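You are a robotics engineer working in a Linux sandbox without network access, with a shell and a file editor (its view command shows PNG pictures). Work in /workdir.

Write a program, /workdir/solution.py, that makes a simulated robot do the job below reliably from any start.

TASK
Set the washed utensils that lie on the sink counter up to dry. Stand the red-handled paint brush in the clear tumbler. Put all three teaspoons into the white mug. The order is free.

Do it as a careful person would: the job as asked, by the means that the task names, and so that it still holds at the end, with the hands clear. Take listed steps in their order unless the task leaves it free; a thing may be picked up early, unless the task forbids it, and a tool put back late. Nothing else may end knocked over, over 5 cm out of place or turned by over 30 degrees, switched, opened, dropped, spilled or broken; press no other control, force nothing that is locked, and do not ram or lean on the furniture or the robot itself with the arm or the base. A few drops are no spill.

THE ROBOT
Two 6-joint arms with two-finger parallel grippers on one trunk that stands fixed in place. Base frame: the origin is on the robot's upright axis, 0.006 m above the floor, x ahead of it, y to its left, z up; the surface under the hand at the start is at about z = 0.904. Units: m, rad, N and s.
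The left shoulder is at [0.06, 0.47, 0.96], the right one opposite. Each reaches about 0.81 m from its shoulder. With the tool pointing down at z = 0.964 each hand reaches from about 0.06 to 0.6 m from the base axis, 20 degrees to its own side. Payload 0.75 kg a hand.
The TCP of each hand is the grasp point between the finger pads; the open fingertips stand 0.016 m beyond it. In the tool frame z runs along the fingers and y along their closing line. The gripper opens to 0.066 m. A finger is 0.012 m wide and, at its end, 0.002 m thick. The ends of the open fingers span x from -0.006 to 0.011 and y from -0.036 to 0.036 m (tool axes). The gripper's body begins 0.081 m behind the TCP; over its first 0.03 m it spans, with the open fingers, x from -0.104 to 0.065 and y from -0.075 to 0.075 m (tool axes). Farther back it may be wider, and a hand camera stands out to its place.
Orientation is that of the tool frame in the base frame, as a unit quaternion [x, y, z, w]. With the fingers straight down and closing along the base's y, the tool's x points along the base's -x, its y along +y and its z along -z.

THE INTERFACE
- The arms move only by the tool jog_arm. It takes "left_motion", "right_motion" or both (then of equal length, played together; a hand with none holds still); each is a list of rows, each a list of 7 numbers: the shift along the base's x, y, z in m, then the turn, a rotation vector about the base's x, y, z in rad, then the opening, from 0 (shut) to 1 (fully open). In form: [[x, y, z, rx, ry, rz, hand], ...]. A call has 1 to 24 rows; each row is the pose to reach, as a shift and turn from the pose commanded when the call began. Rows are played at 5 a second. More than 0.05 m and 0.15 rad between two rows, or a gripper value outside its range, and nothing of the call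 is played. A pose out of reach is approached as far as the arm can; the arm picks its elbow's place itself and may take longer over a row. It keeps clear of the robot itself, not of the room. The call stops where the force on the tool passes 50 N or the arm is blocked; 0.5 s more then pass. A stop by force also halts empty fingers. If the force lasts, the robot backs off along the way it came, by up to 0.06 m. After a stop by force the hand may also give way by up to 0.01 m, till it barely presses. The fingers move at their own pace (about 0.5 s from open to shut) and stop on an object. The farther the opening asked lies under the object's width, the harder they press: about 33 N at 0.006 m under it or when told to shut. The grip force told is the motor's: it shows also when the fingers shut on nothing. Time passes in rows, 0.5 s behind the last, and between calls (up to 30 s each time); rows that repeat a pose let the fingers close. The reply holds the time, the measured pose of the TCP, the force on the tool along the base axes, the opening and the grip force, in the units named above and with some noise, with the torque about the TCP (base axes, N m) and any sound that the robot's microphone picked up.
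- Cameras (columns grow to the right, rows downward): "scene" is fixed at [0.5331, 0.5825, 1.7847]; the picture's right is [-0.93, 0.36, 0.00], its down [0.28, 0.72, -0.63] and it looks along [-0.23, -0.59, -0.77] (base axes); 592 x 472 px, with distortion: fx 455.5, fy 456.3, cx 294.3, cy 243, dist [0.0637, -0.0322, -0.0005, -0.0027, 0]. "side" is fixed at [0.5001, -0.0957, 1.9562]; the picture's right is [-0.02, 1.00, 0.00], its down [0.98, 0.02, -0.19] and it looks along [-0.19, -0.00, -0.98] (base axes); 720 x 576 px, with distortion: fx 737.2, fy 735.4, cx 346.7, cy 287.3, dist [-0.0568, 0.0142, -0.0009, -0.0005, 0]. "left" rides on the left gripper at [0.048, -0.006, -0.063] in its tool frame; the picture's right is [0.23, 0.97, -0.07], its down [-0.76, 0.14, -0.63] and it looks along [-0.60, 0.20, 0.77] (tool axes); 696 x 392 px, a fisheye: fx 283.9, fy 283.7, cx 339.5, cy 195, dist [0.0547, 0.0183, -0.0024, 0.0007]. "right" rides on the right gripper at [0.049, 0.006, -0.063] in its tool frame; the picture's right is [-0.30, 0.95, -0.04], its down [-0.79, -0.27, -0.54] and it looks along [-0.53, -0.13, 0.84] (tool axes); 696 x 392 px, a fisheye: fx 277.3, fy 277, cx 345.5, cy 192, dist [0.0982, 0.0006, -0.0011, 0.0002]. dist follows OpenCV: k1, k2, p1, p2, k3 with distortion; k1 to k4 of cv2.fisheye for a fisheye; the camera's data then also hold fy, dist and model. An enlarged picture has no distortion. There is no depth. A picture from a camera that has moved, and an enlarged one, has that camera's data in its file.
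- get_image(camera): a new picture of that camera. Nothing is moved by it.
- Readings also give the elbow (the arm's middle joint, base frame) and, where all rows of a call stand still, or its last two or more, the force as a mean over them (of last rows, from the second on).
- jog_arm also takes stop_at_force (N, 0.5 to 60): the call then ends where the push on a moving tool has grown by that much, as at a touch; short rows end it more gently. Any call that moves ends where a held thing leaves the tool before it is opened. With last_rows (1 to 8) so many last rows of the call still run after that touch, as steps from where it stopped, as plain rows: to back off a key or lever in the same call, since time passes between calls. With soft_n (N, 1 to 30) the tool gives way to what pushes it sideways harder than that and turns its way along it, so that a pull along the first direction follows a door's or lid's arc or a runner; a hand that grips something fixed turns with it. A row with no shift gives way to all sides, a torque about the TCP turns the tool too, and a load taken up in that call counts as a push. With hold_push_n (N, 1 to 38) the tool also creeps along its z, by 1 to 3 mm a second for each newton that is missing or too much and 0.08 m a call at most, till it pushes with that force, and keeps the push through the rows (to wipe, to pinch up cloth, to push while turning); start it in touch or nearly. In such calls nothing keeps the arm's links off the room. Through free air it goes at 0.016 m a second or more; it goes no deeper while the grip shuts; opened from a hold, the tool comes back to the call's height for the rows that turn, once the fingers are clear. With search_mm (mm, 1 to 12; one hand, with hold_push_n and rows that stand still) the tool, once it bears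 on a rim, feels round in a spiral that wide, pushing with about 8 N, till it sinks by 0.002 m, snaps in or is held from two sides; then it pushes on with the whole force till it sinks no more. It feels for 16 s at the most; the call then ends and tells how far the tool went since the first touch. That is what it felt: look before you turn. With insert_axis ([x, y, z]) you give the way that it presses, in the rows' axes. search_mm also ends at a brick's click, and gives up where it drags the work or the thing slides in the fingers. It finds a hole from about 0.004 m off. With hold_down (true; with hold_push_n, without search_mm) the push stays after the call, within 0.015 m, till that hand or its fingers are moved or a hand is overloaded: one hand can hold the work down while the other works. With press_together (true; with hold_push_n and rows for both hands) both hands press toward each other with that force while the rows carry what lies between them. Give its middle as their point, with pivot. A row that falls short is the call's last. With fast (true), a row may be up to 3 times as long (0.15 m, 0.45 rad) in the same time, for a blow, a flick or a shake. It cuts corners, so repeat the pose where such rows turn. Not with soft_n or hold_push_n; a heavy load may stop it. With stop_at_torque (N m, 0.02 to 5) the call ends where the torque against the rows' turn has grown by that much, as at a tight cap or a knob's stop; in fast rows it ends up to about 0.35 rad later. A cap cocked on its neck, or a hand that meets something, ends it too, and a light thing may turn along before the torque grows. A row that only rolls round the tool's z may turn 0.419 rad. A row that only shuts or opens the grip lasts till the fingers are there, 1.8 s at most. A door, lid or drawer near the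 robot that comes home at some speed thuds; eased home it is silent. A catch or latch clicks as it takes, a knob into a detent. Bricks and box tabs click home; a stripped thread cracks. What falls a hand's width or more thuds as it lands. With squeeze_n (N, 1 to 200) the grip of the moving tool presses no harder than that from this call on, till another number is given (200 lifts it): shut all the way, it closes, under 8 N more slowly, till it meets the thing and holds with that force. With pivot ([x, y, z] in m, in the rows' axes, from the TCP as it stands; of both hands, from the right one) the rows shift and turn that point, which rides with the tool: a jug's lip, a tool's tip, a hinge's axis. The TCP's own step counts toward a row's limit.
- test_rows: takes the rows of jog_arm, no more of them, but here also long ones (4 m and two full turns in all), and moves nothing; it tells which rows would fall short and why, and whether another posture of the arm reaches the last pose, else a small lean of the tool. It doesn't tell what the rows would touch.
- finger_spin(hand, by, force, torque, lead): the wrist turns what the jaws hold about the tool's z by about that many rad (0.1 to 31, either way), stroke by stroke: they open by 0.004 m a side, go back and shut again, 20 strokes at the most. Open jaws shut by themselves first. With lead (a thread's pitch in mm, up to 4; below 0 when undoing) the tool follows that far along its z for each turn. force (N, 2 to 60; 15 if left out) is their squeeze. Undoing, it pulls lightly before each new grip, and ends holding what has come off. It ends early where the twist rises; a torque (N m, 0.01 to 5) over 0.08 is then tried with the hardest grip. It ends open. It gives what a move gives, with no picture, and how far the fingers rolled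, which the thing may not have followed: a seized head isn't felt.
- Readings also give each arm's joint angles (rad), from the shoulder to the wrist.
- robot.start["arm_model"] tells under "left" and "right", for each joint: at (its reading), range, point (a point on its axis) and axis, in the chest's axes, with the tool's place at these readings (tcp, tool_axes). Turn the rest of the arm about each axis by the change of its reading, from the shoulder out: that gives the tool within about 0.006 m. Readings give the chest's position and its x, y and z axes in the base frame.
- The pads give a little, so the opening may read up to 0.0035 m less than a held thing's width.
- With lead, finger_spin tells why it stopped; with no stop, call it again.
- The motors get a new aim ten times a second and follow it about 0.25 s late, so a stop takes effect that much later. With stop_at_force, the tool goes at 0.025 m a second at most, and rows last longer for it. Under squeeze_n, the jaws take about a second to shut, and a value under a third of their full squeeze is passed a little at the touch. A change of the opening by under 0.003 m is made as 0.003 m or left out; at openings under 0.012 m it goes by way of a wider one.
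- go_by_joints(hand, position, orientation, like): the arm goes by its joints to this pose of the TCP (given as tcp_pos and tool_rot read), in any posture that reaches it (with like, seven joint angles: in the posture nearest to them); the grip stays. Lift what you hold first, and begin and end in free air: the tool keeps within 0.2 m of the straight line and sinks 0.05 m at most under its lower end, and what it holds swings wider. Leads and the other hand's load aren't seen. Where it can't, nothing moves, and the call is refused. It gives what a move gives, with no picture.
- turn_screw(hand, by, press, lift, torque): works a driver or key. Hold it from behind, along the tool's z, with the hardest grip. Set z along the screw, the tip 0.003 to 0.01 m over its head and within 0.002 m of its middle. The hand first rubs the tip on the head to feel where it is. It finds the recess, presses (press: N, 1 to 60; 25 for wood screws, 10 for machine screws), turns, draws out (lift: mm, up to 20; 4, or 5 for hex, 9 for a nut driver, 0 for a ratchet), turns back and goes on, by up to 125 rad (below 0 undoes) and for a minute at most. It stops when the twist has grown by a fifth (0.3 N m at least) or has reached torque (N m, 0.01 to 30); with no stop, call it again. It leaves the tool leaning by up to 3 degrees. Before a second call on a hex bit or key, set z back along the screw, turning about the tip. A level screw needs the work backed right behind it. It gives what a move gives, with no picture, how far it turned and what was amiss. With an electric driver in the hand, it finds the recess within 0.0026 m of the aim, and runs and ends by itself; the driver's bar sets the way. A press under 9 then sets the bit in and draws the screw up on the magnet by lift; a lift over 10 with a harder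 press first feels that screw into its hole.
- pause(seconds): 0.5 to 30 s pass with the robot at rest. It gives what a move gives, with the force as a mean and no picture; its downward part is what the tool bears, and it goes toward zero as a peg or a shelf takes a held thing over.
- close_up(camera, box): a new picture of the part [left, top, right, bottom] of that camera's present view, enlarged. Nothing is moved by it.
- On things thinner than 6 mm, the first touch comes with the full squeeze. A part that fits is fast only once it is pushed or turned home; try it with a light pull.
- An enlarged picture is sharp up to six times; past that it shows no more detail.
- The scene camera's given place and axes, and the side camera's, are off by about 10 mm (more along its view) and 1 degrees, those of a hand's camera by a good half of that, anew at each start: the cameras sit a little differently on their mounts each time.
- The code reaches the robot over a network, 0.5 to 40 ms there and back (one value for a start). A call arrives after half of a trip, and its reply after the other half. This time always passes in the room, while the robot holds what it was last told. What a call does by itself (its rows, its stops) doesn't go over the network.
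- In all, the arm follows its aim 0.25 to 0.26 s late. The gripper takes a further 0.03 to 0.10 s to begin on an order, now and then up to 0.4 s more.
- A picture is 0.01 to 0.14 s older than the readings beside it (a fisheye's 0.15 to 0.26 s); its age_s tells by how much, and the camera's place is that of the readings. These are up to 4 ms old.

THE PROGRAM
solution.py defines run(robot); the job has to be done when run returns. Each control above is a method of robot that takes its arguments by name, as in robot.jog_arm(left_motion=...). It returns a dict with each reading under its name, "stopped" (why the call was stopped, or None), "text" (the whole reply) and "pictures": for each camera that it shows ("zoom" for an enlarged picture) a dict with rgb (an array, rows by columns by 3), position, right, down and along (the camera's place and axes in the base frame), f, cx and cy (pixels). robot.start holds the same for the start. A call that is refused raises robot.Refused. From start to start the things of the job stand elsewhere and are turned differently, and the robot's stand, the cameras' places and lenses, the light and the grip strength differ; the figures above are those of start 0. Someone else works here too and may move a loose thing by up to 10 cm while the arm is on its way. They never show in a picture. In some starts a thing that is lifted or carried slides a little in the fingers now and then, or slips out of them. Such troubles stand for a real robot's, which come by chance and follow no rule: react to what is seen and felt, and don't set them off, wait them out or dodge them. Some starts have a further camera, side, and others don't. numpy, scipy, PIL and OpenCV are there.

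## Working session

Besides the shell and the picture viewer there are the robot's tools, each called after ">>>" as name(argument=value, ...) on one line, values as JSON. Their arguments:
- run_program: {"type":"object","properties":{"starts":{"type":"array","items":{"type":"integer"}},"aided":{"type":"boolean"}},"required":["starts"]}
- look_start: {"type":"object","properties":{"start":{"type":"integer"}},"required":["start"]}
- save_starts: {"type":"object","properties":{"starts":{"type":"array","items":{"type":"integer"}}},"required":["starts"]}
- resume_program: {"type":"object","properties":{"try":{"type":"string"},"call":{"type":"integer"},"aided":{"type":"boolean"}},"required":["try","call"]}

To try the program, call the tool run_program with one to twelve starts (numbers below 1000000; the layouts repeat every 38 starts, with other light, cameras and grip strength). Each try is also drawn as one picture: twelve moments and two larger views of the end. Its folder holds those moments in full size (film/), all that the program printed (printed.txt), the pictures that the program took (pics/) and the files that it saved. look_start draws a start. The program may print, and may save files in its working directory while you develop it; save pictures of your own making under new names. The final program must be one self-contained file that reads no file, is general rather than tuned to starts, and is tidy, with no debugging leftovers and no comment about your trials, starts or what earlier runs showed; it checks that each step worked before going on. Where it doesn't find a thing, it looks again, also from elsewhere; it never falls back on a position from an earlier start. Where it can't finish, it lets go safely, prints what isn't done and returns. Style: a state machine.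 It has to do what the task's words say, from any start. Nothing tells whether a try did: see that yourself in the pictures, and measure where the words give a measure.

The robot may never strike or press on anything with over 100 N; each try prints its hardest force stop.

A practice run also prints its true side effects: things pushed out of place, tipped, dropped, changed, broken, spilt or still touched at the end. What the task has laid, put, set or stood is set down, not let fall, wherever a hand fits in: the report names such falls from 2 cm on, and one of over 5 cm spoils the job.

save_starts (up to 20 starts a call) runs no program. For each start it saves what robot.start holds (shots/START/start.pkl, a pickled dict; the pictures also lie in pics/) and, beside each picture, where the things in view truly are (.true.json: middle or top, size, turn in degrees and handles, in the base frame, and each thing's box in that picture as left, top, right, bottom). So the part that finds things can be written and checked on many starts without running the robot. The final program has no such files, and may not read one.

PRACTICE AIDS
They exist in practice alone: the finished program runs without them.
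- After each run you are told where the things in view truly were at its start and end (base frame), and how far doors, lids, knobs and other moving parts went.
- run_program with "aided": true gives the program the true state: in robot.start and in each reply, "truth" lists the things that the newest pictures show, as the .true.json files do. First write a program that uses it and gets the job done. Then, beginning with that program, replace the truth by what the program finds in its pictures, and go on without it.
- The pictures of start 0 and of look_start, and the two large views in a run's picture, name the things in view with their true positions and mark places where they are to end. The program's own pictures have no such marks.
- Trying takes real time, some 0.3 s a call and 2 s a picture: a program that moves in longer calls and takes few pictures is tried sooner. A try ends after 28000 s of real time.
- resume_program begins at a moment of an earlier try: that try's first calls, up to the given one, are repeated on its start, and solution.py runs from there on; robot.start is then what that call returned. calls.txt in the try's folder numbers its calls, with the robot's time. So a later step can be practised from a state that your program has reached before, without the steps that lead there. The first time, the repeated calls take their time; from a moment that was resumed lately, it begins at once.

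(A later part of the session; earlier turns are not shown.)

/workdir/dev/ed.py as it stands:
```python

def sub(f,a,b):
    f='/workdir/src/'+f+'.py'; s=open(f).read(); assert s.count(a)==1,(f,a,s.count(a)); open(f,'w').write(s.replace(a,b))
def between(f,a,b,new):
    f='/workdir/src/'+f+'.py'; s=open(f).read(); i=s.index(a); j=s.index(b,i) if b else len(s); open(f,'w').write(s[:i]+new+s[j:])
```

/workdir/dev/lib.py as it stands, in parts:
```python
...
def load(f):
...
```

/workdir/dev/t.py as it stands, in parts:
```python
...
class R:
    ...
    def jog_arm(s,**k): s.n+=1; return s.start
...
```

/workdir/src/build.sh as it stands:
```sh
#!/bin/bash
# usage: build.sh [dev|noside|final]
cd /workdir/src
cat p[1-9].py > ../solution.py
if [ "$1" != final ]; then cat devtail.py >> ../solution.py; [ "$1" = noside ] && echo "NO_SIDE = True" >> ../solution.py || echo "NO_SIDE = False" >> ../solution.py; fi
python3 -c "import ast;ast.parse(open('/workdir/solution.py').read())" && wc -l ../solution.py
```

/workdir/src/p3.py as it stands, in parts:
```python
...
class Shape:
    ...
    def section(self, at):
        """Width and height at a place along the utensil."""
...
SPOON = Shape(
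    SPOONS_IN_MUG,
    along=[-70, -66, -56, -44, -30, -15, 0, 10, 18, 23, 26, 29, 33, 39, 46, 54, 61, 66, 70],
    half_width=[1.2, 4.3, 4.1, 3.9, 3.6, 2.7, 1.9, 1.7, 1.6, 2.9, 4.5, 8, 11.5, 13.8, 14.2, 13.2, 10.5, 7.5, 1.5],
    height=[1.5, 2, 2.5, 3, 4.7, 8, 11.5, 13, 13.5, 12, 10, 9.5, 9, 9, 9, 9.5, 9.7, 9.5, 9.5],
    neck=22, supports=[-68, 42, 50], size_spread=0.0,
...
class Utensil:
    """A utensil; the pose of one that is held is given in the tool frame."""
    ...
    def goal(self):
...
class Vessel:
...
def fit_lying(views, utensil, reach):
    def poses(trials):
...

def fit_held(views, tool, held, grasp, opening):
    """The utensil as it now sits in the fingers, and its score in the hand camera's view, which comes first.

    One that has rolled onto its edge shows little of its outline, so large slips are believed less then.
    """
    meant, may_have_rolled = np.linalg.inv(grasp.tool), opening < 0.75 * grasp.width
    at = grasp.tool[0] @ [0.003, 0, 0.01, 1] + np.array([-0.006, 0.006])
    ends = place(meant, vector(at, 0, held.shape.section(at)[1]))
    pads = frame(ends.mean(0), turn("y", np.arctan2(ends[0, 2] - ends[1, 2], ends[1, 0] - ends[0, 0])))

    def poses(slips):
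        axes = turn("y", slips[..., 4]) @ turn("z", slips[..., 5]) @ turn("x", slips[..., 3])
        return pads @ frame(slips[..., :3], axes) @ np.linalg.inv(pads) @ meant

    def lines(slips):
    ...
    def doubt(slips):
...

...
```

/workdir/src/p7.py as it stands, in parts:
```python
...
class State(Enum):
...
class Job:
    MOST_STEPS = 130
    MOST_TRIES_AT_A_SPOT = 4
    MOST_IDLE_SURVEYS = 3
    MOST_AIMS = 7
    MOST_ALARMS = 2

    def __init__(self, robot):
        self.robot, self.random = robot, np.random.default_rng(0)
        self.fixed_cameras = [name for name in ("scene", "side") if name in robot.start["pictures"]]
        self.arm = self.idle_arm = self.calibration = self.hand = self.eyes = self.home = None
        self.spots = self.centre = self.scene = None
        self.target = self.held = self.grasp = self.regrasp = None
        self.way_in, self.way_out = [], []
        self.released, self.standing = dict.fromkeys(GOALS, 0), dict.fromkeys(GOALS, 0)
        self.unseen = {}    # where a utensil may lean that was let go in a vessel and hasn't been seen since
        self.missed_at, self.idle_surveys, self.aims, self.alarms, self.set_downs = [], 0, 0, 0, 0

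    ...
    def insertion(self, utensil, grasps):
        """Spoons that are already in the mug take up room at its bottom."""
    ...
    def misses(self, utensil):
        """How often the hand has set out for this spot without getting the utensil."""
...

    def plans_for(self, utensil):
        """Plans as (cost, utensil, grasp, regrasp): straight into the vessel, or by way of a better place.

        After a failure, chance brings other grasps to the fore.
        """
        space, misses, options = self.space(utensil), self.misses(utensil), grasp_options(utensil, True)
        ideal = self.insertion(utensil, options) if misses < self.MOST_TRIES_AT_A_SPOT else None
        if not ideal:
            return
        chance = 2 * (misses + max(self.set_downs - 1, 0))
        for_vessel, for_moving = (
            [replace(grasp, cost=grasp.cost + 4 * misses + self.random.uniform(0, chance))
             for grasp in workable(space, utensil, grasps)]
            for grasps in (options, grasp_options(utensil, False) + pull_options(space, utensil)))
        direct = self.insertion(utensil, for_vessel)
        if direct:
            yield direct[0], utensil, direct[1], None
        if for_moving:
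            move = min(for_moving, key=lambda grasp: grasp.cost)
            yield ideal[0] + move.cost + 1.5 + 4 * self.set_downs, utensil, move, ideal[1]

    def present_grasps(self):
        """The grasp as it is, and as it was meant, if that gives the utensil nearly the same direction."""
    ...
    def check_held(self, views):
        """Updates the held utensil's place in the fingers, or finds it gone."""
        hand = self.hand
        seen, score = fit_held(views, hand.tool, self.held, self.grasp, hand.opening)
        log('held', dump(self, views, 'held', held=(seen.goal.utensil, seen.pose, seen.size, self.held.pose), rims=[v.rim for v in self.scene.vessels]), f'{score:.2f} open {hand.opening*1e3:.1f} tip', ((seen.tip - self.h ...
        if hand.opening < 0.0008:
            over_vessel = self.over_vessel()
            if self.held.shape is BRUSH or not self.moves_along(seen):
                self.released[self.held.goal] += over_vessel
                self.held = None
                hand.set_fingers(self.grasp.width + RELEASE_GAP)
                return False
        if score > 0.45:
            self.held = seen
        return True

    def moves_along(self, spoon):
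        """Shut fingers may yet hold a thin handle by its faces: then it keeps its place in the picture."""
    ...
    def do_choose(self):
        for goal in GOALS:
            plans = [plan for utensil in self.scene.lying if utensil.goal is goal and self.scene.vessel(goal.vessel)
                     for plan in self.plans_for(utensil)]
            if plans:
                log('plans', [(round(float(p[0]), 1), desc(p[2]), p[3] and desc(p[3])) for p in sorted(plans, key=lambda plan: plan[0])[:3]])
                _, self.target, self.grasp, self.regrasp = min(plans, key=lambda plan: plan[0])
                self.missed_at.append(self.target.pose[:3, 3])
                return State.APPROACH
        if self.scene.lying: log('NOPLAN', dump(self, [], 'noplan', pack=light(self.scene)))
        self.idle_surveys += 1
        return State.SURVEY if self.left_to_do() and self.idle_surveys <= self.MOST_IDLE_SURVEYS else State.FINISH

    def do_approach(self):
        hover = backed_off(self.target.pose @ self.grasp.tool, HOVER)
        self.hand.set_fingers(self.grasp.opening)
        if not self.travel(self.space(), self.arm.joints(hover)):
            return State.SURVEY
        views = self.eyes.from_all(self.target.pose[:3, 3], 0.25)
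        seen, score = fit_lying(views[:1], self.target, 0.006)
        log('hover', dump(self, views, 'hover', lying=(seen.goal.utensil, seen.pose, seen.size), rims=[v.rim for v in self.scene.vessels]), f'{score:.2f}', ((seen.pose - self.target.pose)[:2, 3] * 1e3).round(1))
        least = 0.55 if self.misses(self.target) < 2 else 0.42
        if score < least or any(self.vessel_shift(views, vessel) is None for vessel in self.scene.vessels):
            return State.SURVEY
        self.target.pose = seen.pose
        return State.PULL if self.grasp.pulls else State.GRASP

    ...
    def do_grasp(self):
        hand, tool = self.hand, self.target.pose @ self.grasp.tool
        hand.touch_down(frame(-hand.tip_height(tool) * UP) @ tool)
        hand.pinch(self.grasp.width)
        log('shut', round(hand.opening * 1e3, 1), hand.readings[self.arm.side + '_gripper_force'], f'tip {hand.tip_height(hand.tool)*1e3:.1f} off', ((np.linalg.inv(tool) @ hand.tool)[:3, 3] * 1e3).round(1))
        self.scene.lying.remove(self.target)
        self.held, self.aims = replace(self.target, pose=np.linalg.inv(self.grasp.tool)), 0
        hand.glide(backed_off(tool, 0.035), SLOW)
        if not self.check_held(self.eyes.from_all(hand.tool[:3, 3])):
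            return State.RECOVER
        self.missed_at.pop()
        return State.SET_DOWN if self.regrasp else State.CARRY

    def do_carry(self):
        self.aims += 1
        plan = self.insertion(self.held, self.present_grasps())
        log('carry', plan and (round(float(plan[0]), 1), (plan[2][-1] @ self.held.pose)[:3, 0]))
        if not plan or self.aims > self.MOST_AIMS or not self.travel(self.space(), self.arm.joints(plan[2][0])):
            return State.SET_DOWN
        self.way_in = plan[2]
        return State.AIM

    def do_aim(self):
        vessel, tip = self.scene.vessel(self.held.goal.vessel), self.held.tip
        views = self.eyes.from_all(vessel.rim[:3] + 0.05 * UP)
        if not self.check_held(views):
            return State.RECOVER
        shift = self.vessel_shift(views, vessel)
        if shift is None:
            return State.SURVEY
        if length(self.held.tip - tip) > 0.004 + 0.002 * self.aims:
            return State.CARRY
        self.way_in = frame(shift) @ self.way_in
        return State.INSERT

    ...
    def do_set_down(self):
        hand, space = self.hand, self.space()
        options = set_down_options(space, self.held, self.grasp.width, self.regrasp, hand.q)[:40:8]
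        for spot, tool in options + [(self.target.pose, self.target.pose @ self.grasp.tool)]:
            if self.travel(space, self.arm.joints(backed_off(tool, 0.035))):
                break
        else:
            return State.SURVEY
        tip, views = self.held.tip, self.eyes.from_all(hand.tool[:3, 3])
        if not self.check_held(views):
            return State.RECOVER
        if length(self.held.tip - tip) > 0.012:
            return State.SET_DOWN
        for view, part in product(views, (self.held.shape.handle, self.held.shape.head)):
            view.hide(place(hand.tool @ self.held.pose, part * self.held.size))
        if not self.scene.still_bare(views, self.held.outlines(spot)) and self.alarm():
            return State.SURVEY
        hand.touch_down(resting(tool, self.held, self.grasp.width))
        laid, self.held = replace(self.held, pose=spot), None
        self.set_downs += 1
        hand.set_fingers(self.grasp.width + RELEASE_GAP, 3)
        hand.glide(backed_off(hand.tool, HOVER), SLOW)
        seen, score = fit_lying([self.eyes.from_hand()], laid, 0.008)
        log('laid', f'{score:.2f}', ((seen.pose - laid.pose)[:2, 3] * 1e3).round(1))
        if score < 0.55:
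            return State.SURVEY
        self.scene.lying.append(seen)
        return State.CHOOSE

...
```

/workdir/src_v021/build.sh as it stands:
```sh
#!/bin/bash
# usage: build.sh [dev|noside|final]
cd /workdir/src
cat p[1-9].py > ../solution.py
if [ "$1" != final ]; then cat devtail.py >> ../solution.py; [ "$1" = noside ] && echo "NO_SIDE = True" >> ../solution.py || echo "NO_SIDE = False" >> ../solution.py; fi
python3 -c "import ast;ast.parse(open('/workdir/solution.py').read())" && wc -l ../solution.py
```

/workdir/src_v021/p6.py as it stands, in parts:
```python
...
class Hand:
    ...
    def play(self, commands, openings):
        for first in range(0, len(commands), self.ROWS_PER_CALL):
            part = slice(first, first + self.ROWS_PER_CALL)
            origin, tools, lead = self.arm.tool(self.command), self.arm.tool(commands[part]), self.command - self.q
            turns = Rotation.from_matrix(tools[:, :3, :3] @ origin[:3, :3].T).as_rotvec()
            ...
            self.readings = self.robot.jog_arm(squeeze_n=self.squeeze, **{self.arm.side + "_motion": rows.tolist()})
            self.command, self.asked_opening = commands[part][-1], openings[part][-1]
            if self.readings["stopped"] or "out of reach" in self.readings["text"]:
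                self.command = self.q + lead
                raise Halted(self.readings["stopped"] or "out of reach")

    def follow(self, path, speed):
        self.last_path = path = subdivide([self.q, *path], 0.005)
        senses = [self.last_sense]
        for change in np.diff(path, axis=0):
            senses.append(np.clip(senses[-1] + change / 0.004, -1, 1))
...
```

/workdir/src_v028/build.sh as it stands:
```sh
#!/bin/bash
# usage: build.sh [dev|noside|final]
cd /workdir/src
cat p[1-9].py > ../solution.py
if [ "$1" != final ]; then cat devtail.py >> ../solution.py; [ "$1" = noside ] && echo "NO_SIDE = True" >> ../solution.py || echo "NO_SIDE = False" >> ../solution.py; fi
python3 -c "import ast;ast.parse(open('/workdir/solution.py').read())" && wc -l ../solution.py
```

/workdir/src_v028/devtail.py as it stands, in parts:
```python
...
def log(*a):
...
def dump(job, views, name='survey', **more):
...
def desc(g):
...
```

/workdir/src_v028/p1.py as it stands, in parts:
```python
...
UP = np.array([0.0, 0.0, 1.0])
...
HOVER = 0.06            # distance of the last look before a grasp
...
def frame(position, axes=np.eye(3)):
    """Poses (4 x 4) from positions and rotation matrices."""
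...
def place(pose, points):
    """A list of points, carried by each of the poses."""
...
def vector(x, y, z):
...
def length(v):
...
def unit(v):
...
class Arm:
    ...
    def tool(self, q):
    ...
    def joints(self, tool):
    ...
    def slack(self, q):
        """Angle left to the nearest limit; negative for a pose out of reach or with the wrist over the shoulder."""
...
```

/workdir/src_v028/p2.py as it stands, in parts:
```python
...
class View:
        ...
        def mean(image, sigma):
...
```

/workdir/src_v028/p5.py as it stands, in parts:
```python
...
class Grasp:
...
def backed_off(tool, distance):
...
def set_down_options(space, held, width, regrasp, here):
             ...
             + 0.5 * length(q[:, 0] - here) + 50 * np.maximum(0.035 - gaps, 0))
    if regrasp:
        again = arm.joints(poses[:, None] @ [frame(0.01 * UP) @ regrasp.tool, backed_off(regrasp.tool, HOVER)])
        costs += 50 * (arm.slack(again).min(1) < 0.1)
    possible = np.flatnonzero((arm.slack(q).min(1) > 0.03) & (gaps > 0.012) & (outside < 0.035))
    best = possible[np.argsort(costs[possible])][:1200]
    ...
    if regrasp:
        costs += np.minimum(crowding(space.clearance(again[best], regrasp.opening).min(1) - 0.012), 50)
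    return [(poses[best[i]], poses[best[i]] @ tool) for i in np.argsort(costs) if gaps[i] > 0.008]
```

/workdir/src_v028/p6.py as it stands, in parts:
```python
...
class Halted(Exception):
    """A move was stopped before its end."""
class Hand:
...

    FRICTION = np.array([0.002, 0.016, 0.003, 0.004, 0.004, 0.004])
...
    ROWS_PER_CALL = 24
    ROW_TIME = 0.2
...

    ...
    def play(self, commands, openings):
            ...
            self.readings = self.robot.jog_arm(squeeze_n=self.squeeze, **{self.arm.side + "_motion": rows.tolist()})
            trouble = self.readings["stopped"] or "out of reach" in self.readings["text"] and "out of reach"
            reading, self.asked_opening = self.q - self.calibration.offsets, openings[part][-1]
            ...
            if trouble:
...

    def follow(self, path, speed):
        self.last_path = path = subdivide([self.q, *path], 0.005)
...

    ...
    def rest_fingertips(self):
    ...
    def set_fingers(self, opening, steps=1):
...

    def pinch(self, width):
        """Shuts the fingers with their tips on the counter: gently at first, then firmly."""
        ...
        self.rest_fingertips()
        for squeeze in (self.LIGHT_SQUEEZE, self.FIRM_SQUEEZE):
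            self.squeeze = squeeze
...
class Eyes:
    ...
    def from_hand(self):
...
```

```bash
cd /workdir/dev; python3 - <<'E'
from ed import *
sub('p3','''        off_square = np.sin(2 * slips) / 2
        return (K_ROLLED if may_have_rolled else 1) * ((off_square / SCALES) ** 2).sum(-1)''','''        bounds = [0.035, 0.012, 0.008, np.inf, 0.25, 0.4] if may_have_rolled else [0.09, 0.025, 0.02, 3.0, 1.3, 0.8]
        return ((slips / bounds) ** 2).sum(-1)''')
E
export OMP_NUM_THREADS=1 G=rfbs X=
(python3 t47.py a 0 >/tmp/o0 & python3 t47.py a 1 >/tmp/o1; wait); cat /tmp/o0 /tmp/o1
```

```text
a 0 rolled 64 err [ 7. 12. 20. 37.] >15: 13 jumps>8: 21 low: 0 0.3s
a 0 flat 71 err [ 3.  5.  6. 12.] >15: 0 jumps>8: 4 low: 0 0.2s
a 0 brush 52 err [ 6.  9. 10. 16.] >15: 1 jumps>8: 15 low: 0 0.2s
a 0 slid 11 err [ 7. 10. 11. 15.] >15: 0 jumps>8: 4 low: 0 0.2s
a 1 rolled 64 err [ 8. 12. 19. 39.] >15: 13 jumps>8: 21 low: 0 0.4s
a 1 flat 71 err [3. 5. 6. 8.] >15: 0 jumps>8: 3 low: 0 0.2s
a 1 brush 52 err [ 6.  9. 10. 12.] >15: 0 jumps>8: 13 low: 0 0.2s
a 1 slid 11 err [ 9. 14. 15. 15.] >15: 0 jumps>8: 2 low: 0 0.2s
```

```bash
cd /workdir/dev; cat > t50.py <<'E'
from lib import *
C=pickle.load(open('chains.pkl','rb')); C=[c for c in C if all(x[1] is not None for x in c) and '/020_' not in c[0][0] and min(x[2] for x in c)<0.004]
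for c in C:
    h=c[0][3]; u=Utensil(SPOON,h[3],h[2]); w=u.shape.section(np.linalg.inv(u.pose)[0]@[0.003,0,0.01,1])[0]; out=[]
    for f,true,op,_ in c[:4]:
        d=load(f); T=d['arm'].tool(d['q']); u,sc=fit_held(d['views'],T,u,Grasp(np.linalg.inv(h[3]),w,0),op)
        t=place(np.linalg.inv(h[3]),true); tt=t[0]+0.07*unit(t[0]-t[1]); m=place(np.linalg.inv(h[3])@u.pose,vector(0.07,0,0.007)[None])[0]
    print(f[15:-9],'true',(tt*1e3-[70,0,7]).round().astype(int),'mine',(m*1e3-[70,0,7]).round().astype(int),'slip',(u.slip[:3]*1e3).round(1),np.degrees(u.slip[3:]).round().astype(int),'%.2f'%sc)
E
OMP_NUM_THREADS=1 python3 t50.py
```

```text
15_start9/019 true [ -1 -13   7] mine [ -2 -19  10] slip [0.3 0.3 0.3] [-92  -3  -3] 0.57
15_start9/024 true [-4 18 -1] mine [-1 15 17] slip [1.9 0.7 0.6] [95 -2  2] 0.70
16_start4/014 true [ -1 -18  12] mine [  1 -18  11] slip [3.8 0.4 0.2] [-84  -2  -3] 0.60
16_start4/019 true [ -4 -13  11] mine [ -1 -19  10] slip [ 1.4 -0.  -0.4] [-70   0   0] 0.81
16_start4/026 true [ 1 16  9] mine [-3 19  6] slip [-0.6  0.1 -0.2] [70  0 -1] 0.82
18_start34/016 true [  1 -16 -14] mine [ -5 -19  18] slip [-1.2  0.6  0.1] [-98  -2  -1] 0.75
21_start39/035 true [ -1 -14  12] mine [ -4 -21  15] slip [-0.6  0.2  0.5] [-93  -1  -1] 0.70
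21_start39/039 true [ -6 -17   6] mine [ -1 -20   7] slip [ 1.4  1.  -1.4] [-69   0  -1] 0.90
21_start39/044 true [-8 22  5] mine [-4 18  1] slip [-1.6  0.6  0.1] [76  0 -1] 0.78
21_start39/049 true [-4 18  5] mine [ 0 23 16] slip [ 4.4 -0.1 -0. ] [88  1  1] 0.82
21_start46/019 true [ 1 15  5] mine [-3 21  6] slip [0.2 0.4 0.7] [80  0  0] 0.74
24_start39/017 true [  0 -15  17] mine [  0 -15  15] slip [ 2.1  1.  -1.6] [-86  -3  -3] 0.80
24_start39/026 true [-1 16  4] mine [-2 18  5] slip [ 0.6 -0.1  0.1] [68  1 -1] 0.68
24_start39/035 true [-2 15 -4] mine [ 0 21 17] slip [ 4.6  0.3 -0.3] [91  1  1] 0.80
24_start39/043 true [ 1  9 -9] mine [ 2 23  4] slip [5.1 0.2 0.4] [76 -1 -1] 0.81
24_start46/020 true [ 3 20  5] mine [ 2 20  1] slip [5.  0.7 0.2] [71 -1 -2] 0.58
24_start46/026 true [-4 12 15] mine [-3 18 22] slip [ 1.3  0.2 -0.3] [94  2  3] 0.75
24_start50/017 true [-3 14  7] mine [-1 20 16] slip [ 2.8  0.4 -0.4] [95  0  3] 0.62
```

```bash
cd /workdir; for r in 024_start62 024_start50 024_start74; do awk '/CALL/{printf "[%s] ", $5} / move /{for(i=1;i<=NF;i++) if($i=="lead"){n++; s+=$(i+1); if(n%6==0){printf "%d ", s/6*1000; s=0}}}' runs/$r/log.txt; echo; done; grep -B4 -A6 -m1 "CALL" runs/024_start62/log.txt | cut -c1-170;  grep -B3 -A4 "CALL 249" runs/024_start62/log.txt | cut -c1-170
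```

```text
23 28 28 26 28 [stopped] 32 59 32 41 30 61 95 84 80 80 75 94 [None] 86 75 74 66 91 95 92 [None] 98 90 94 87 
23 23 20 26 27 28 25 19 22 27 26 31 34 23 25 30 [stopped] 24 38 46 28 
28 31 25 25 28 21 23 26 11 24 16 30 27 
  368   move 77 t 166.0 to [ 0.572 -0.166  0.029] err [0.5 1.  1.2] dq [ 1  0 -3  1 -2  0] lead 0.027 F [-6.7, -3.1, 2.1]
  370   move 78 t 167.6 to [ 0.573 -0.163  0.018] err [0.2 0.5 1.9] dq [  0  -7   8   2 -10  -1] lead 0.032 F [3.9, 1.8, 6.9]
  371   move 79 t 168.7 to [ 0.573 -0.162  0.017] err [-0.1  0.1  0.2] dq [ 0  2 -4  2  5  0] lead 0.028 F [17.3, 7.2, 15.0]
  378 shut 5.6 18.5 tip 0.0 off [-0.2 -0.6  0.1]
  382 CALL 83 jog_arm stopped in row 7 (right hand): the held thing left the tool; the commanded pose is now the measured one []
  382 STATE RECOVER 83
  384   move 84 t 178.4 to [ 0.563 -0.186  0.08 ] err [  0.4   1.3 -21.2] dq [ 1 37  0  2  0  1] lead 0.025 F [-1.2, 0.2, -10.2]
  386 held 9 0.56 open 0.0 tip [  5. -10.  -8.] roll 71
  388   move 87 t 180.1 to [ 0.555 -0.185  0.071] err [2.6 0.3 3.7] dq [  1   3 -18  -7   3   1] lead 0.028 F [25.8, 12.0, 1.5]
  389 again 0.4091411
  390 STATE SURVEY 89
  915   move 243 t 436.4 to [ 0.328 -0.05   0.239] err [ -9.1 -22.2  -7.9] dq [ -14 -164  289   21 -148   59] lead 0.1 F [-10.3, -18.8, -15.5]
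  920   move 245 t 439.4 to [ 0.361 -0.424  0.241] err [15.1 -3.4 28.9] dq [ -37   44 -116   15   21  -73] lead 0.073 F [9.5, 6.3, 11.4]
  923   move 247 t 441.9 to [ 0.53  -0.286  0.243] err [-12.3   9.1 -14.8] dq [  84    4   59 -147   26  105] lead 0.09 F [-18.2, -12.5, -14.1]
  928 CALL 249 jog_arm None ['right hand out of reach, approached as far as the arm can: row 10 (row 10: the arm is stretched; short by 0.004 m and 0.07 rad)']
  928 STATE RECOVER 249
  930   move 250 t 446.9 to [ 0.499 -0.223  0.228] err [ 2.1  3.  -1.3] dq [ -2  18 -25  14   9  29] lead 0.089 F [26.7, 15.1, 17.6]
  930 STATE SURVEY 250
  938   move 253 t 452.3 to [ 0.413 -0.373  0.236] err [ 2.3  0.9 10.1] dq [ -40  153 -237   77  264  -22] lead 0.1 F [18.0, 4.6, 11.5]
```

```bash
cd /workdir; cat > solution.py <<'E'
import numpy as np
def run(robot):
    P=lambda r:np.array(r['right_tcp_pos'])
    c=P(robot.start)
    def go(d,n=4,**k):
        nonlocal c
        r=robot.jog_arm(right_motion=[[*(np.array(d)*min(i/n,1)),0,0,0,1] for i in range(1,n+2)],**k)
        c=P(r) if r['stopped'] else c+d
        print(d,'reading-command',((P(r)-c)*1e3).round(1),r['stopped'],[l for l in r['text'].split('\n') if 'reach' in l])
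    def cycle():
        go([0,0,-.04]); go([0,0,.04])
    cycle()
    for _ in range(2):
        go([0,0,-.04],stop_at_force=0.5); go([0,0,0]); go([0,0,.04]); cycle()
    go([0,0.5,0.0],n=14); go([0,-0.25,0],n=8); cycle()
E
```

```text
(no output)
```

>>> run_program(starts=[62], aided=true)

```text
start 62: the program ran to its end; ended at 23 s after 16 calls; force stops 0; side effects: none; picture: runs/029_start62/film.png
truly, at the start (base frame, m): teaspoon middle [0.505, -0.14, 0.923], turned 48.0 degrees; transfer-wrapped mug middle [0.494, -0.36, 0.963], turned -157.0 degrees; teaspoon middle [0.57, -0.164, 0.923], turned -110.0 degrees; teaspoon middle [0.642, -0.239, 0.923], turned 93.0 degrees; paint brush middle [0.407, -0.2, 0.924], turned 84.0 degrees; tumbler middle [0.522, 0.018, 0.959], turned -72.0 degrees; tall steel canister lid middle [0.643, -0.459, 1.202], turned -173.0 degrees; paper towel roll middle [0.457, -0.623, 1.357], turned 173.0 degrees; tall steel canister middle [0.643, -0.459, 1.064], turned -173.0 degrees
truly, at the end (base frame, m): teaspoon middle [0.505, -0.14, 0.923], turned 48.0 degrees; transfer-wrapped mug middle [0.494, -0.36, 0.963], turned -157.0 degrees; teaspoon middle [0.57, -0.164, 0.923], turned -110.0 degrees; teaspoon middle [0.642, -0.239, 0.923], turned 93.0 degrees; paint brush middle [0.407, -0.2, 0.924], turned 84.0 degrees; tumbler middle [0.522, 0.018, 0.959], turned -72.0 degrees; paper towel roll middle [0.457, -0.623, 1.357], turned 173.0 degrees; microwave door middle [0.377, -0.733, 1.067], turned to 0.0 degrees (shut 0.0, open 100.0); tall steel canister lid middle [0.643, -0.459, 1.202], turned -173.0 degrees; little fan switch middle [0.381, -0.882, 1.259], turned to -22.0 degrees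 (shut -22.0, open 22.0); little fan middle [0.441, -0.888, 1.339], turned -137.0 degrees; tall steel canister middle [0.643, -0.459, 1.064], turned -173.0 degrees; microwave turntable middle [0.55, -0.762, 0.965], turned to 0.0 degrees (shut 0.0, open 90.0)
truly, parts that move: microwave door turns from 0 (shut) to 100 (open) degrees: 0 at the start, 0 to 0 on the way, 0 at the end; little fan switch turns from -22 (shut) to 22 (open) degrees: -22 at the start, -22 to -22 on the way, -22 at the end; microwave turntable turns from 0 (shut) to 90 (open) degrees: 0 at the start, 0 to 0 on the way, 0 at the end
[0, 0, -0.04] reading-command [ 1.2  1.4 -3.2] None []
[0, 0, 0.04] reading-command [-1.8 -1.2  0.6] None []
[0, 0, -0.04] reading-command [0. 0. 0.] stopped in row 1 (right hand): the force on the tool changed by as much as was asked; the commanded pose now lies on the row's line, as far along as the tool got []
[0, 0, 0] reading-command [0.4 0.3 0.5] None []
[0, 0, 0.04] reading-command [-0.1 -0.1  0.2] None []
[0, 0, -0.04] reading-command [ 5.6  3.8 -3.9] None []
[0, 0, 0.04] reading-command [0.4 0.1 0.6] None []
[0, 0, -0.04] reading-command [0. 0. 0.] stopped in row 1 (right hand): the force on the tool changed by as much as was asked; the commanded pose now lies on the row's line, as far along as the tool got []
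[0, 0, 0] reading-command [-0.3  0.   0.8] None []
[0, 0, 0.04] reading-command [ -0.3   0.  -39.2] None ['right hand out of reach, approached as far as the arm can: row 1 (row 1: joint 5 at its end (1 is at the shoulder); short by 0.011 m and 0.0 rad)']
[0, 0, -0.04] reading-command [  4.9   3.6 -44.1] None []
[0, 0, 0.04] reading-command [ -0.6  -0.3 -40.1] None []
[0, 0.5, 0.0] reading-command [   0.  -466.8  -41. ] None ['right hand out of reach, approached as far as the arm can: row 2 (row 2: joint 5 at its end (1 is at the shoulder); short by 0.037 m and 0.0 rad)']
[0, -0.25, 0] reading-command [   1.9 -465.3  -43.7] None []
[0, 0, -0.04] reading-command [   5.2 -466.2  -43.7] None []
[0, 0, 0.04] reading-command [ 1.000e-01 -4.659e+02 -4.210e+01] None []
```

```bash
cd /workdir; src/build.sh dev; python3 - <<'E'
import glob,numpy as np,re
for f in sorted(glob.glob('runs/01[3-9]_*/log.txt')+glob.glob('runs/02[0-8]_*/log.txt')):
    segs=[[]];tags=[];first=[]
    for l in open(f):
        if ' CALL ' in l and ('stopped' in l or 'reach' in l): segs.append([]); tags.append('left' if 'left the' in l else 'reach' if 'reach' in l else 'force' if 'force' in l else 'blk')
        m=re.search(r'err \[(.*?)\].*lead ([\d.]+)',l)
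        if m: segs[-1].append((float(m[2]),np.linalg.norm(np.array(m[1].split(),float))))
    if tags and len(tags)<5: print(f[5:-8],*[(f'{np.median([x[0] for x in s])*1e3:.0f}/{np.percentile([x[0] for x in s],90)*1e3:.0f} e{np.mean([x[1] for x in s]):.0f} first{s[0][1]:.0f}' if s else '-')+f' [{t}]' for s,t in zip(segs,tags+[''])])
E
grep -h "stopped in" runs/0[12]*/log.txt | sed -E 's/.*hand\): //; s/[0-9.]+ N/X N/g' | sort | uniq -c | sort -rn | cut -c1-260 | head
```

```text
1797 ../solution.py
013_start26 - [left] - []
014_start35 - [left] - [left] - [left] - []
015_start10 - [left] - []
015_start5 - [left] - [left] - []
016_start16 - [left] - []
016_start20 - [left] - [left] - []
016_start21 - [left] - []
018_start33 - [left] - []
018_start34 - [left] - [left] - [reach] - []
020_start63 - [left] - []
021_start40 - [force] - []
021_start45 - [left] - [left] - []
021_start64 - [left] - []
024_start50 24/38 e4 first2 [left] 32/61 e6 first11 []
024_start62 27/36 e3 first7 [left] 67/100 e8 first21 [reach] 89/100 e9 first4 [reach] 100/100 e16 first9 []
028_start31 34/46 e4 first8 [left] 44/69 e5 first8 []
     21 the held thing left the tool; the commanded pose is now the measured one []
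      5 the force on the tool passed its limit at X N (the readings are from after the stop); the commanded pose is now the measured one []
      1 the arm was blocked; the commanded pose is now the measured one []
```

```bash
cd /workdir/dev; python3 - <<'E'
from ed import *
between('p6','''            trouble = self.readings["stopped"] or''','    def follow(','''            self.command, self.asked_opening = commands[part][-1], openings[part][-1]
            if self.readings["stopped"]:
                self.command, self.last_sense = self.q - self.calibration.offsets, np.zeros(6)
                raise Halted(self.readings["stopped"])
            if "out of reach" in self.readings["text"]:
                self.command = self.q + lead
                raise Halted("out of reach")

''')
sub('p6','''    MOST_LEAD = 0.1     # how far a joint's command can lie ahead of its reading
''','')
between('p6','    def pinch(','        for squeeze in','''    def straddle(self, width):
        """Brings the fingertips close to both sides of the utensil, down on the counter."""
        self.rest_fingertips()
        self.set_fingers(width + 0.007, 2)
        self.rest_fingertips()

    def pinch(self):
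''')
sub('p3','''def fit_held(views, tool, held, grasp, opening):''','''def fit_held(views, tool, held, grasp, may_have_rolled):''')
sub('p3','''    meant, may_have_rolled = np.linalg.inv(grasp.tool), opening < 0.75 * grasp.width
''','''    meant = np.linalg.inv(grasp.tool)
''')
sub('p3','np.inf, 0.25, 0.4]','np.inf, 0.55, 0.35]')
sub('p7','self.held, self.grasp, hand.opening)','self.held, self.grasp, rolled)')
sub('p7','''        hand = self.hand
        seen, score = fit_held(''','''        hand = self.hand
        rolled = hand.opening < 0.75 * self.grasp.width
        seen, score = fit_held(''')
sub('p7','''        if score > 0.45:
            self.held = seen
        return True
''','''        if score > 0.45:
            self.held = seen
        self.sits_badly = (rolled or score < 0.33) and self.set_downs < self.MOST_SET_DOWNS
        return True
''')
sub('p7','''    MOST_ALARMS = 2
''','''    MOST_ALARMS = 2
    MOST_SET_DOWNS = 4
''')
sub('p7','''        self.target = self.held = self.grasp = self.regrasp = None
''','''        self.target = self.held = self.grasp = self.best_grasp = None
        self.direct = self.sits_badly = False
''')
sub('p7','''        """Plans as (cost, utensil, grasp, regrasp): straight into the vessel, or by way of a better place.

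        After a failure, chance brings other grasps to the fore.''','''        """Plans as (cost, utensil, grasp, best grasp, direct): straight into the vessel, or by way of a better place.

        After a failure, chance brings other grasps to the fore.''')
sub('p7','yield direct[0], utensil, direct[1], None','yield direct[0], utensil, direct[1], ideal[1], True')
sub('p7','utensil, move, ideal[1]','utensil, move, ideal[1], False')
sub('p7','desc(p[2]), p[3] and desc(p[3]))','desc(p[2]), p[4] or desc(p[3]))')
sub('p7','_, self.target, self.grasp, self.regrasp = min','_, self.target, self.grasp, self.best_grasp, self.direct = min')
sub('p7','''        least = 0.55 if self.misses(self.target) < 2 else 0.42
        if score < least or any(''','''        if score < self.least_score() or any(''')
sub('p7','''    def plans_for(''','''    def least_score(self):
        """How well the target's outline has to fit; less well once a survey has found it at the same spot again."""
        return 0.55 if self.misses(self.target) < 2 else 0.42

    def plans_for(''')
sub('p7','''        hand.pinch(self.grasp.width)
''','''        hand.straddle(self.grasp.width)
        views = [self.eyes.from_hand()]
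        log('down', dump(self, views, 'down', lying=(self.target.goal.utensil, self.target.pose, self.target.size)), f'{fit_lying(views, self.target, 0.004)[1]:.2f}')
        if fit_lying(views, self.target, 0.004)[1] < self.least_score() - 0.08:
            return State.RECOVER
        hand.pinch()
''')
sub('p7','return State.SET_DOWN if self.regrasp else State.CARRY','return State.CARRY if self.direct else State.SET_DOWN')
sub('p7','''        self.aims += 1
        plan = self.insertion(self.held, self.present_grasps())
''','''        self.aims += 1
        if self.sits_badly or self.aims > self.MOST_AIMS:
            return State.SET_DOWN
        plan = self.insertion(self.held, self.present_grasps())
''')
sub('p7','if not plan or self.aims > self.MOST_AIMS or not self.travel','if not plan or not self.travel')
sub('p7','if length(self.held.tip - tip) > 0.004 + 0.002 * self.aims:','if self.sits_badly or length(self.held.tip - tip) > 0.004 + 0.002 * self.aims:')
sub('p7','self.grasp.width, self.regrasp, hand.q)','self.grasp.width, self.best_grasp, hand.q)')
sub('p7','''        if length(self.held.tip - tip) > 0.012:
            return State.SET_DOWN
''','''        self.aims += 1
        if length(self.held.tip - tip) > 0.009 + 0.003 * self.aims:
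            return State.SET_DOWN
''')
sub('p5','''    if regrasp:
        again = arm.joints(poses[:, None] @ [frame(0.01 * UP) @ regrasp.tool, backed_off(regrasp.tool, HOVER)])
        costs += 50 * (arm.slack(again).min(1) < 0.1)
''','''    again = arm.joints(poses[:, None] @ [frame(0.01 * UP) @ regrasp.tool, backed_off(regrasp.tool, HOVER)])
    costs += 50 * (arm.slack(again).min(1) < 0.1)
''')
sub('p5','''    if regrasp:
        costs += np.minimum(''','''    costs += np.minimum(''')
E
grep -n regrasp ../src/p7.py; cd ..; src/build.sh noside
```

```text
1812 ../solution.py
```

>>> run_program(starts=[39,46,62,23,34,9,4,31], aided=true)

```text
start 39: the program ran to its end; ended at 583 s after 331 calls; force stops 0; side effects: none; picture: runs/030_start39/film.png
truly, at the start (base frame, m): teaspoon middle [0.514, -0.042, 0.922], turned -75.0 degrees; transfer-wrapped mug middle [0.573, 0.099, 0.962], turned 26.0 degrees; teaspoon middle [0.587, -0.114, 0.922], turned -82.0 degrees; teaspoon middle [0.693, -0.098, 0.922], turned 94.0 degrees; paint brush middle [0.476, -0.157, 0.924], turned 103.0 degrees; tumbler middle [0.61, -0.297, 0.96], turned -165.0 degrees
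truly, at the end (base frame, m): teaspoon middle [0.563, 0.1, 0.978], turned -76.0 degrees; transfer-wrapped mug middle [0.573, 0.099, 0.962], turned 26.0 degrees; teaspoon middle [0.564, 0.096, 0.978], turned -157.0 degrees; teaspoon middle [0.563, 0.09, 0.977], turned -156.0 degrees; paint brush middle [0.634, -0.27, 1.018], turned 46.0 degrees; tumbler middle [0.61, -0.296, 0.96], turned -165.0 degrees
truly, parts that move: spoon drawer slides from 0 (shut) to 351 (open) mm: 67 at the start, 67 to 67 on the way, 67 at the end; microwave door turns from 0 (shut) to 100 (open) degrees: 0 at the start, 0 to 0 on the way, 0 at the end; microwave turntable turns from 0 (shut) to 90 (open) degrees: 0 at the start, 0 to 0 on the way, 0 at the end
Done.
loc sur MOVE IN MOVE IN cho app pul sur MOVE sur IN IN cho fin
real time 1449 cpu 173

start 46: the program ran to its end; ended at 537 s after 290 calls; force stops 0; side effects: none; picture: runs/030_start46/film.png
truly, at the start (base frame, m): teaspoon middle [0.495, -0.171, 0.918], turned 106.0 degrees; transfer-wrapped mug middle [0.501, -0.348, 0.958], turned -176.0 degrees; teaspoon middle [0.545, -0.192, 0.918], turned -69.0 degrees; teaspoon middle [0.676, -0.271, 0.918], turned 97.0 degrees; paint brush middle [0.399, -0.231, 0.919], turned -91.0 degrees; tumbler middle [0.467, 0.001, 0.957], turned -74.0 degrees
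truly, at the end (base frame, m): teaspoon middle [0.527, -0.341, 0.974], turned 174.0 degrees; transfer-wrapped mug middle [0.5, -0.349, 0.958], turned -176.0 degrees; teaspoon middle [0.53, -0.356, 0.975], turned -162.0 degrees; teaspoon middle [0.523, -0.347, 0.974], turned -165.0 degrees; paint brush middle [0.486, 0.032, 1.015], turned 58.0 degrees; tumbler middle [0.467, 0.001, 0.957], turned -74.0 degrees
truly, parts that move: spoon drawer slides from 0 (shut) to 351 (open) mm: 59.3 at the start, 59.3 to 59.3 on the way, 59.3 at the end; microwave door turns from 0 (shut) to 100 (open) degrees: 0 at the start, 0 to 0 on the way, 0 at the end
Done.
loc sur MOVE cho app gra car aim car aim ins rel sur cho app gra car set sur IN MOVE IN IN cho fin
real time 1474 cpu 176

start 62: the program ran to its end; ended at 422 s after 223 calls; force stops 0; side effects: none; picture: runs/030_start62/film.png
truly, at the start (base frame, m): teaspoon middle [0.505, -0.14, 0.923], turned 48.0 degrees; transfer-wrapped mug middle [0.494, -0.36, 0.963], turned -157.0 degrees; teaspoon middle [0.57, -0.164, 0.923], turned -110.0 degrees; teaspoon middle [0.642, -0.239, 0.923], turned 93.0 degrees; paint brush middle [0.407, -0.2, 0.924], turned 84.0 degrees; tumbler middle [0.522, 0.018, 0.959], turned -72.0 degrees; tall steel canister lid middle [0.643, -0.459, 1.202], turned -173.0 degrees; paper towel roll middle [0.457, -0.623, 1.357], turned 173.0 degrees; tall steel canister middle [0.643, -0.459, 1.064], turned -173.0 degrees
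truly, at the end (base frame, m): teaspoon middle [0.52, -0.356, 0.978], turned -159.0 degrees; transfer-wrapped mug middle [0.494, -0.36, 0.963], turned -157.0 degrees; teaspoon middle [0.501, -0.365, 0.98], turned 106.0 degrees; teaspoon middle [0.51, -0.358, 0.979], turned 86.0 degrees; paint brush middle [0.539, 0.049, 1.014], turned 60.0 degrees; tumbler middle [0.522, 0.02, 0.959], turned -73.0 degrees; tall steel canister lid middle [0.643, -0.459, 1.202], turned -173.0 degrees; paper towel roll middle [0.457, -0.623, 1.357], turned 173.0 degrees; tall steel canister middle [0.643, -0.459, 1.064], turned -173.0 degrees
truly, parts that move: spoon drawer slides from 0 (shut) to 351 (open) mm: 0 at the start, 0 to 0 on the way, 0 at the end; microwave door turns from 0 (shut) to 100 (open) degrees: 0 at the start, 0 to 0 on the way, 0 at the end; microwave turntable turns from 0 (shut) to 90 (open) degrees: 0 at the start, 0 to 0 on the way, 0 at the end; little fan switch turns from -22 (shut) to 22 (open) degrees: -22 at the start, -22 to -22 on the way, -22 at the end; microwave time dial turns from 0 (shut) to 330 (open) degrees: 0 at the start, 0 to 0 on the way, 0 at the end; microwave stop button slides from 0 (shut) to 2 (open) mm: -0 at the start, -0 to -0 on the way, -0 at the end; microwave start button slides from 0 (shut) to 2 (open) mm: -0 at the start, -0 to -0 on the way, -0 at the end
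Done.
loc sur IN MOVE IN IN cho app gra car aim car aim ins rel sur cho fin
real time 1028 cpu 147

start 23: the program ran to its end; ended at 472 s after 239 calls; force stops 0; side effects: none; picture: runs/030_start23/film.png
truly, at the start (base frame, m): teaspoon middle [0.474, -0.084, 0.916], turned -79.0 degrees; transfer-wrapped mug middle [0.498, -0.269, 0.956], turned -108.0 degrees; teaspoon middle [0.543, -0.065, 0.916], turned -95.0 degrees; teaspoon middle [0.609, -0.159, 0.916], turned -82.0 degrees; paint brush middle [0.381, 0.018, 0.917], turned -84.0 degrees; tumbler middle [0.484, 0.077, 0.953], turned -93.0 degrees; tall steel canister lid middle [0.633, -0.358, 1.187], turned -161.0 degrees
truly, at the end (base frame, m): teaspoon middle [0.512, -0.259, 0.973], turned 167.0 degrees; transfer-wrapped mug middle [0.497, -0.268, 0.956], turned -108.0 degrees; teaspoon middle [0.509, -0.252, 0.971], turned 179.0 degrees; teaspoon middle [0.514, -0.24, 0.974], turned 162.0 degrees; paint brush middle [0.516, 0.086, 1.009], turned 15.0 degrees; tumbler middle [0.483, 0.076, 0.953], turned -93.0 degrees; tall steel canister lid middle [0.633, -0.358, 1.187], turned -161.0 degrees; tall steel canister middle [0.633, -0.358, 1.053], turned -161.0 degrees
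truly, parts that move: microwave door turns from 0 (shut) to 100 (open) degrees: 0 at the start, 0 to 0 on the way, 0 at the end; spoon drawer slides from 0 (shut) to 351 (open) mm: 65.3 at the start, 65.3 to 65.3 on the way, 65.3 at the end; microwave turntable turns from 0 (shut) to 90 (open) degrees: 0 at the start, 0 to 0 on the way, 0 at the end
Done.
loc sur MOVE IN MOVE IN IN IN cho fin
real time 1139 cpu 178

start 34: the program ran to its end; ended at 414 s after 222 calls; force stops 0; side effects: none; picture: runs/030_start34/film.png
truly, at the start (base frame, m): teaspoon middle [0.434, -0.191, 0.914], turned 98.0 degrees; transfer-wrapped mug middle [0.489, 0.048, 0.954], turned -148.0 degrees; teaspoon middle [0.502, -0.144, 0.914], turned -93.0 degrees; teaspoon middle [0.579, -0.183, 0.914], turned -68.0 degrees; paint brush middle [0.346, -0.176, 0.915], turned 102.0 degrees; tumbler middle [0.456, -0.318, 0.952], turned 145.0 degrees; tall steel canister lid middle [0.605, -0.427, 1.182], turned -179.0 degrees; tall steel canister middle [0.605, -0.427, 1.05], turned -179.0 degrees; tap spout middle [0.721, 0.605, 1.179], turned to 0.0 degrees (shut 0.0, open 60.0); paper towel roll middle [0.436, -0.594, 1.348], turned -179.0 degrees; jar of cloves middle [0.597, -0.024, 0.955], turned 167.0 degrees
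truly, at the end (base frame, m): teaspoon middle [0.518, 0.057, 0.971], turned -123.0 degrees; transfer-wrapped mug middle [0.487, 0.047, 0.954], turned -147.0 degrees; teaspoon middle [0.513, 0.051, 0.969], turned -160.0 degrees; teaspoon middle [0.504, 0.071, 0.97], turned -150.0 degrees; paint brush middle [0.488, -0.304, 1.009], turned 23.0 degrees; tumbler middle [0.456, -0.318, 0.952], turned 145.0 degrees; tall steel canister lid middle [0.605, -0.427, 1.182], turned -179.0 degrees; tall steel canister middle [0.605, -0.427, 1.05], turned -179.0 degrees; tap spout middle [0.721, 0.605, 1.179], turned to 0.0 degrees (shut 0.0, open 60.0); paper towel roll middle [0.436, -0.594, 1.348], turned -179.0 degrees; jar of cloves middle [0.597, -0.024, 0.955], turned 167.0 degrees
truly, parts that move: tap spout turns from 0 (shut) to 60 (open) degrees: 0 at the start, 0 to 0 on the way, 0 at the end; spoon drawer slides from 0 (shut) to 351 (open) mm: 0 at the start, 0 to 0 on the way, 0 at the end; microwave door turns from 0 (shut) to 100 (open) degrees: 0 at the start, 0 to 0 on the way, 0 at the end; microwave turntable turns from 0 (shut) to 90 (open) degrees: 0 at the start, 0 to 0 on the way, 0 at the end
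Done.
loc sur MOVE IN cho app gra car aim car aim ins rel sur IN IN cho fin
real time 1064 cpu 134

start 9: the program ran to its end; ended at 760 s after 425 calls; force stops 0; side effects: none; picture: runs/030_start9/film.png
truly, at the start (base frame, m): teaspoon middle [0.475, -0.133, 0.911], turned -93.0 degrees; transfer-wrapped mug middle [0.49, 0.054, 0.951], turned -18.0 degrees; teaspoon middle [0.539, -0.193, 0.911], turned 118.0 degrees; teaspoon middle [0.625, -0.136, 0.911], turned -77.0 degrees; paint brush middle [0.416, -0.137, 0.912], turned -93.0 degrees; tumbler middle [0.523, -0.303, 0.949], turned 7.0 degrees; paper towel roll middle [0.481, -0.593, 1.338], turned -178.0 degrees; tall steel canister lid middle [0.694, -0.385, 1.184], turned 136.0 degrees; tall steel canister middle [0.694, -0.385, 1.05], turned 136.0 degrees
truly, at the end (base frame, m): teaspoon middle [0.476, 0.063, 0.967], turned -127.0 degrees; transfer-wrapped mug middle [0.49, 0.053, 0.951], turned -18.0 degrees; teaspoon middle [0.476, 0.073, 0.968], turned -154.0 degrees; teaspoon middle [0.476, 0.069, 0.967], turned -69.0 degrees; paint brush middle [0.556, -0.29, 1.005], turned 24.0 degrees; tumbler middle [0.524, -0.302, 0.949], turned 8.0 degrees; paper towel roll middle [0.481, -0.593, 1.338], turned -178.0 degrees; tall steel canister lid middle [0.694, -0.385, 1.184], turned 136.0 degrees; tall steel canister middle [0.694, -0.385, 1.05], turned 136.0 degrees
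truly, parts that move: spoon drawer slides from 0 (shut) to 351 (open) mm: 0 at the start, 0 to 0 on the way, 0 at the end; microwave door turns from 0 (shut) to 100 (open) degrees: 0 at the start, 0 to 0 on the way, 0 at the end
Step GRASP was cut short: stopped in row 5 (right hand): the held thing left the tool; the commanded pose is now the measured one
Done.
loc sur MOVE IN cho app gra rec sur MOVE sur cho app gra car set cho app sur cho app sur cho app gra car aim car set IN MOVE cho app gra car aim car aim ins rel sur cho app gra car aim car aim ins rel sur cho fin
real time 1863 cpu 231

start 4: the program ran to its end; ended at 514 s after 293 calls; force stops 0; side effects: none; picture: runs/030_start4/film.png
truly, at the start (base frame, m): teaspoon middle [0.442, -0.057, 0.927], turned -72.0 degrees; transfer-wrapped mug middle [0.395, 0.144, 0.966], turned 60.0 degrees; teaspoon middle [0.506, -0.095, 0.927], turned -83.0 degrees; teaspoon middle [0.602, -0.182, 0.927], turned 100.0 degrees; paint brush middle [0.358, -0.045, 0.928], turned -100.0 degrees; tumbler middle [0.425, -0.215, 0.965], turned -5.0 degrees; tall steel canister lid middle [0.667, -0.327, 1.2], turned 146.0 degrees; paper towel roll middle [0.453, -0.528, 1.344], turned -179.0 degrees; tall steel canister middle [0.667, -0.327, 1.065], turned 146.0 degrees
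truly, at the end (base frame, m): teaspoon middle [0.387, 0.141, 0.982], turned -140.0 degrees; transfer-wrapped mug middle [0.395, 0.144, 0.966], turned 60.0 degrees; teaspoon middle [0.385, 0.137, 0.982], turned -54.0 degrees; teaspoon middle [0.389, 0.133, 0.982], turned -94.0 degrees; paint brush middle [0.461, -0.207, 1.022], turned 14.0 degrees; tumbler middle [0.427, -0.216, 0.965], turned -5.0 degrees; tall steel canister lid middle [0.667, -0.327, 1.2], turned 146.0 degrees; paper towel roll middle [0.453, -0.528, 1.344], turned -179.0 degrees; tall steel canister middle [0.667, -0.327, 1.065], turned 146.0 degrees
truly, parts that move: spoon drawer slides from 0 (shut) to 351 (open) mm: 0 at the start, 0 to 0 on the way, 0 at the end; microwave door turns from 0 (shut) to 100 (open) degrees: 0 at the start, 0 to 0 on the way, 0 at the end
Done.
loc sur MOVE IN MOVE IN MOVE sur IN cho app gra car aim car aim ins rel sur cho fin
real time 1273 cpu 149

start 31: the program ran to its end; ended at 551 s after 306 calls; force stops 0; side effects: none; picture: runs/030_start31/film.png
truly, at the start (base frame, m): teaspoon middle [0.406, -0.137, 0.925], turned 86.0 degrees; transfer-wrapped mug middle [0.425, -0.322, 0.965], turned -58.0 degrees; teaspoon middle [0.49, -0.152, 0.925], turned -83.0 degrees; teaspoon middle [0.363, -0.132, 0.925], turned -93.0 degrees; paint brush middle [0.557, -0.185, 0.926], turned 97.0 degrees; tumbler middle [0.503, 0.001, 0.961], turned 80.0 degrees; tall steel canister lid middle [0.604, -0.426, 1.194], turned -124.0 degrees; tall steel canister middle [0.604, -0.426, 1.061], turned -124.0 degrees; paper towel roll middle [0.398, -0.6, 1.338], turned 176.0 degrees; chalkboard sign middle [0.701, -0.234, 1.076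], turned -124.0 degrees
truly, at the end (base frame, m): teaspoon middle [0.419, -0.315, 0.981], turned 83.0 degrees; transfer-wrapped mug middle [0.425, -0.321, 0.965], turned -58.0 degrees; teaspoon middle [0.42, -0.309, 0.98], turned 141.0 degrees; teaspoon middle [0.426, -0.311, 0.981], turned -159.0 degrees; paint brush middle [0.523, 0.023, 1.015], turned 49.0 degrees; tumbler middle [0.5, -0.001, 0.961], turned 80.0 degrees; tall steel canister lid middle [0.604, -0.426, 1.194], turned -124.0 degrees; tall steel canister middle [0.604, -0.426, 1.061], turned -124.0 degrees; paper towel roll middle [0.398, -0.6, 1.338], turned 176.0 degrees
truly, parts that move: spoon drawer slides from 0 (shut) to 351 (open) mm: 0 at the start, 0 to 0 on the way, 0 at the end; microwave door turns from 0 (shut) to 100 (open) degrees: 0 at the start, 0 to 0 on the way, 0 at the end
Step SET_DOWN was cut short: stopped in row 6 (right hand): the held thing left the tool; the commanded pose is now the measured one
Step CARRY was cut short: stopped in row 5 (right hand): the held thing left the tool; the commanded pose is now the measured one
Done.
loc sur MOVE rec sur IN IN IN MOVE cho app gra car rec sur IN cho fin
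real time 1377 cpu 186
```

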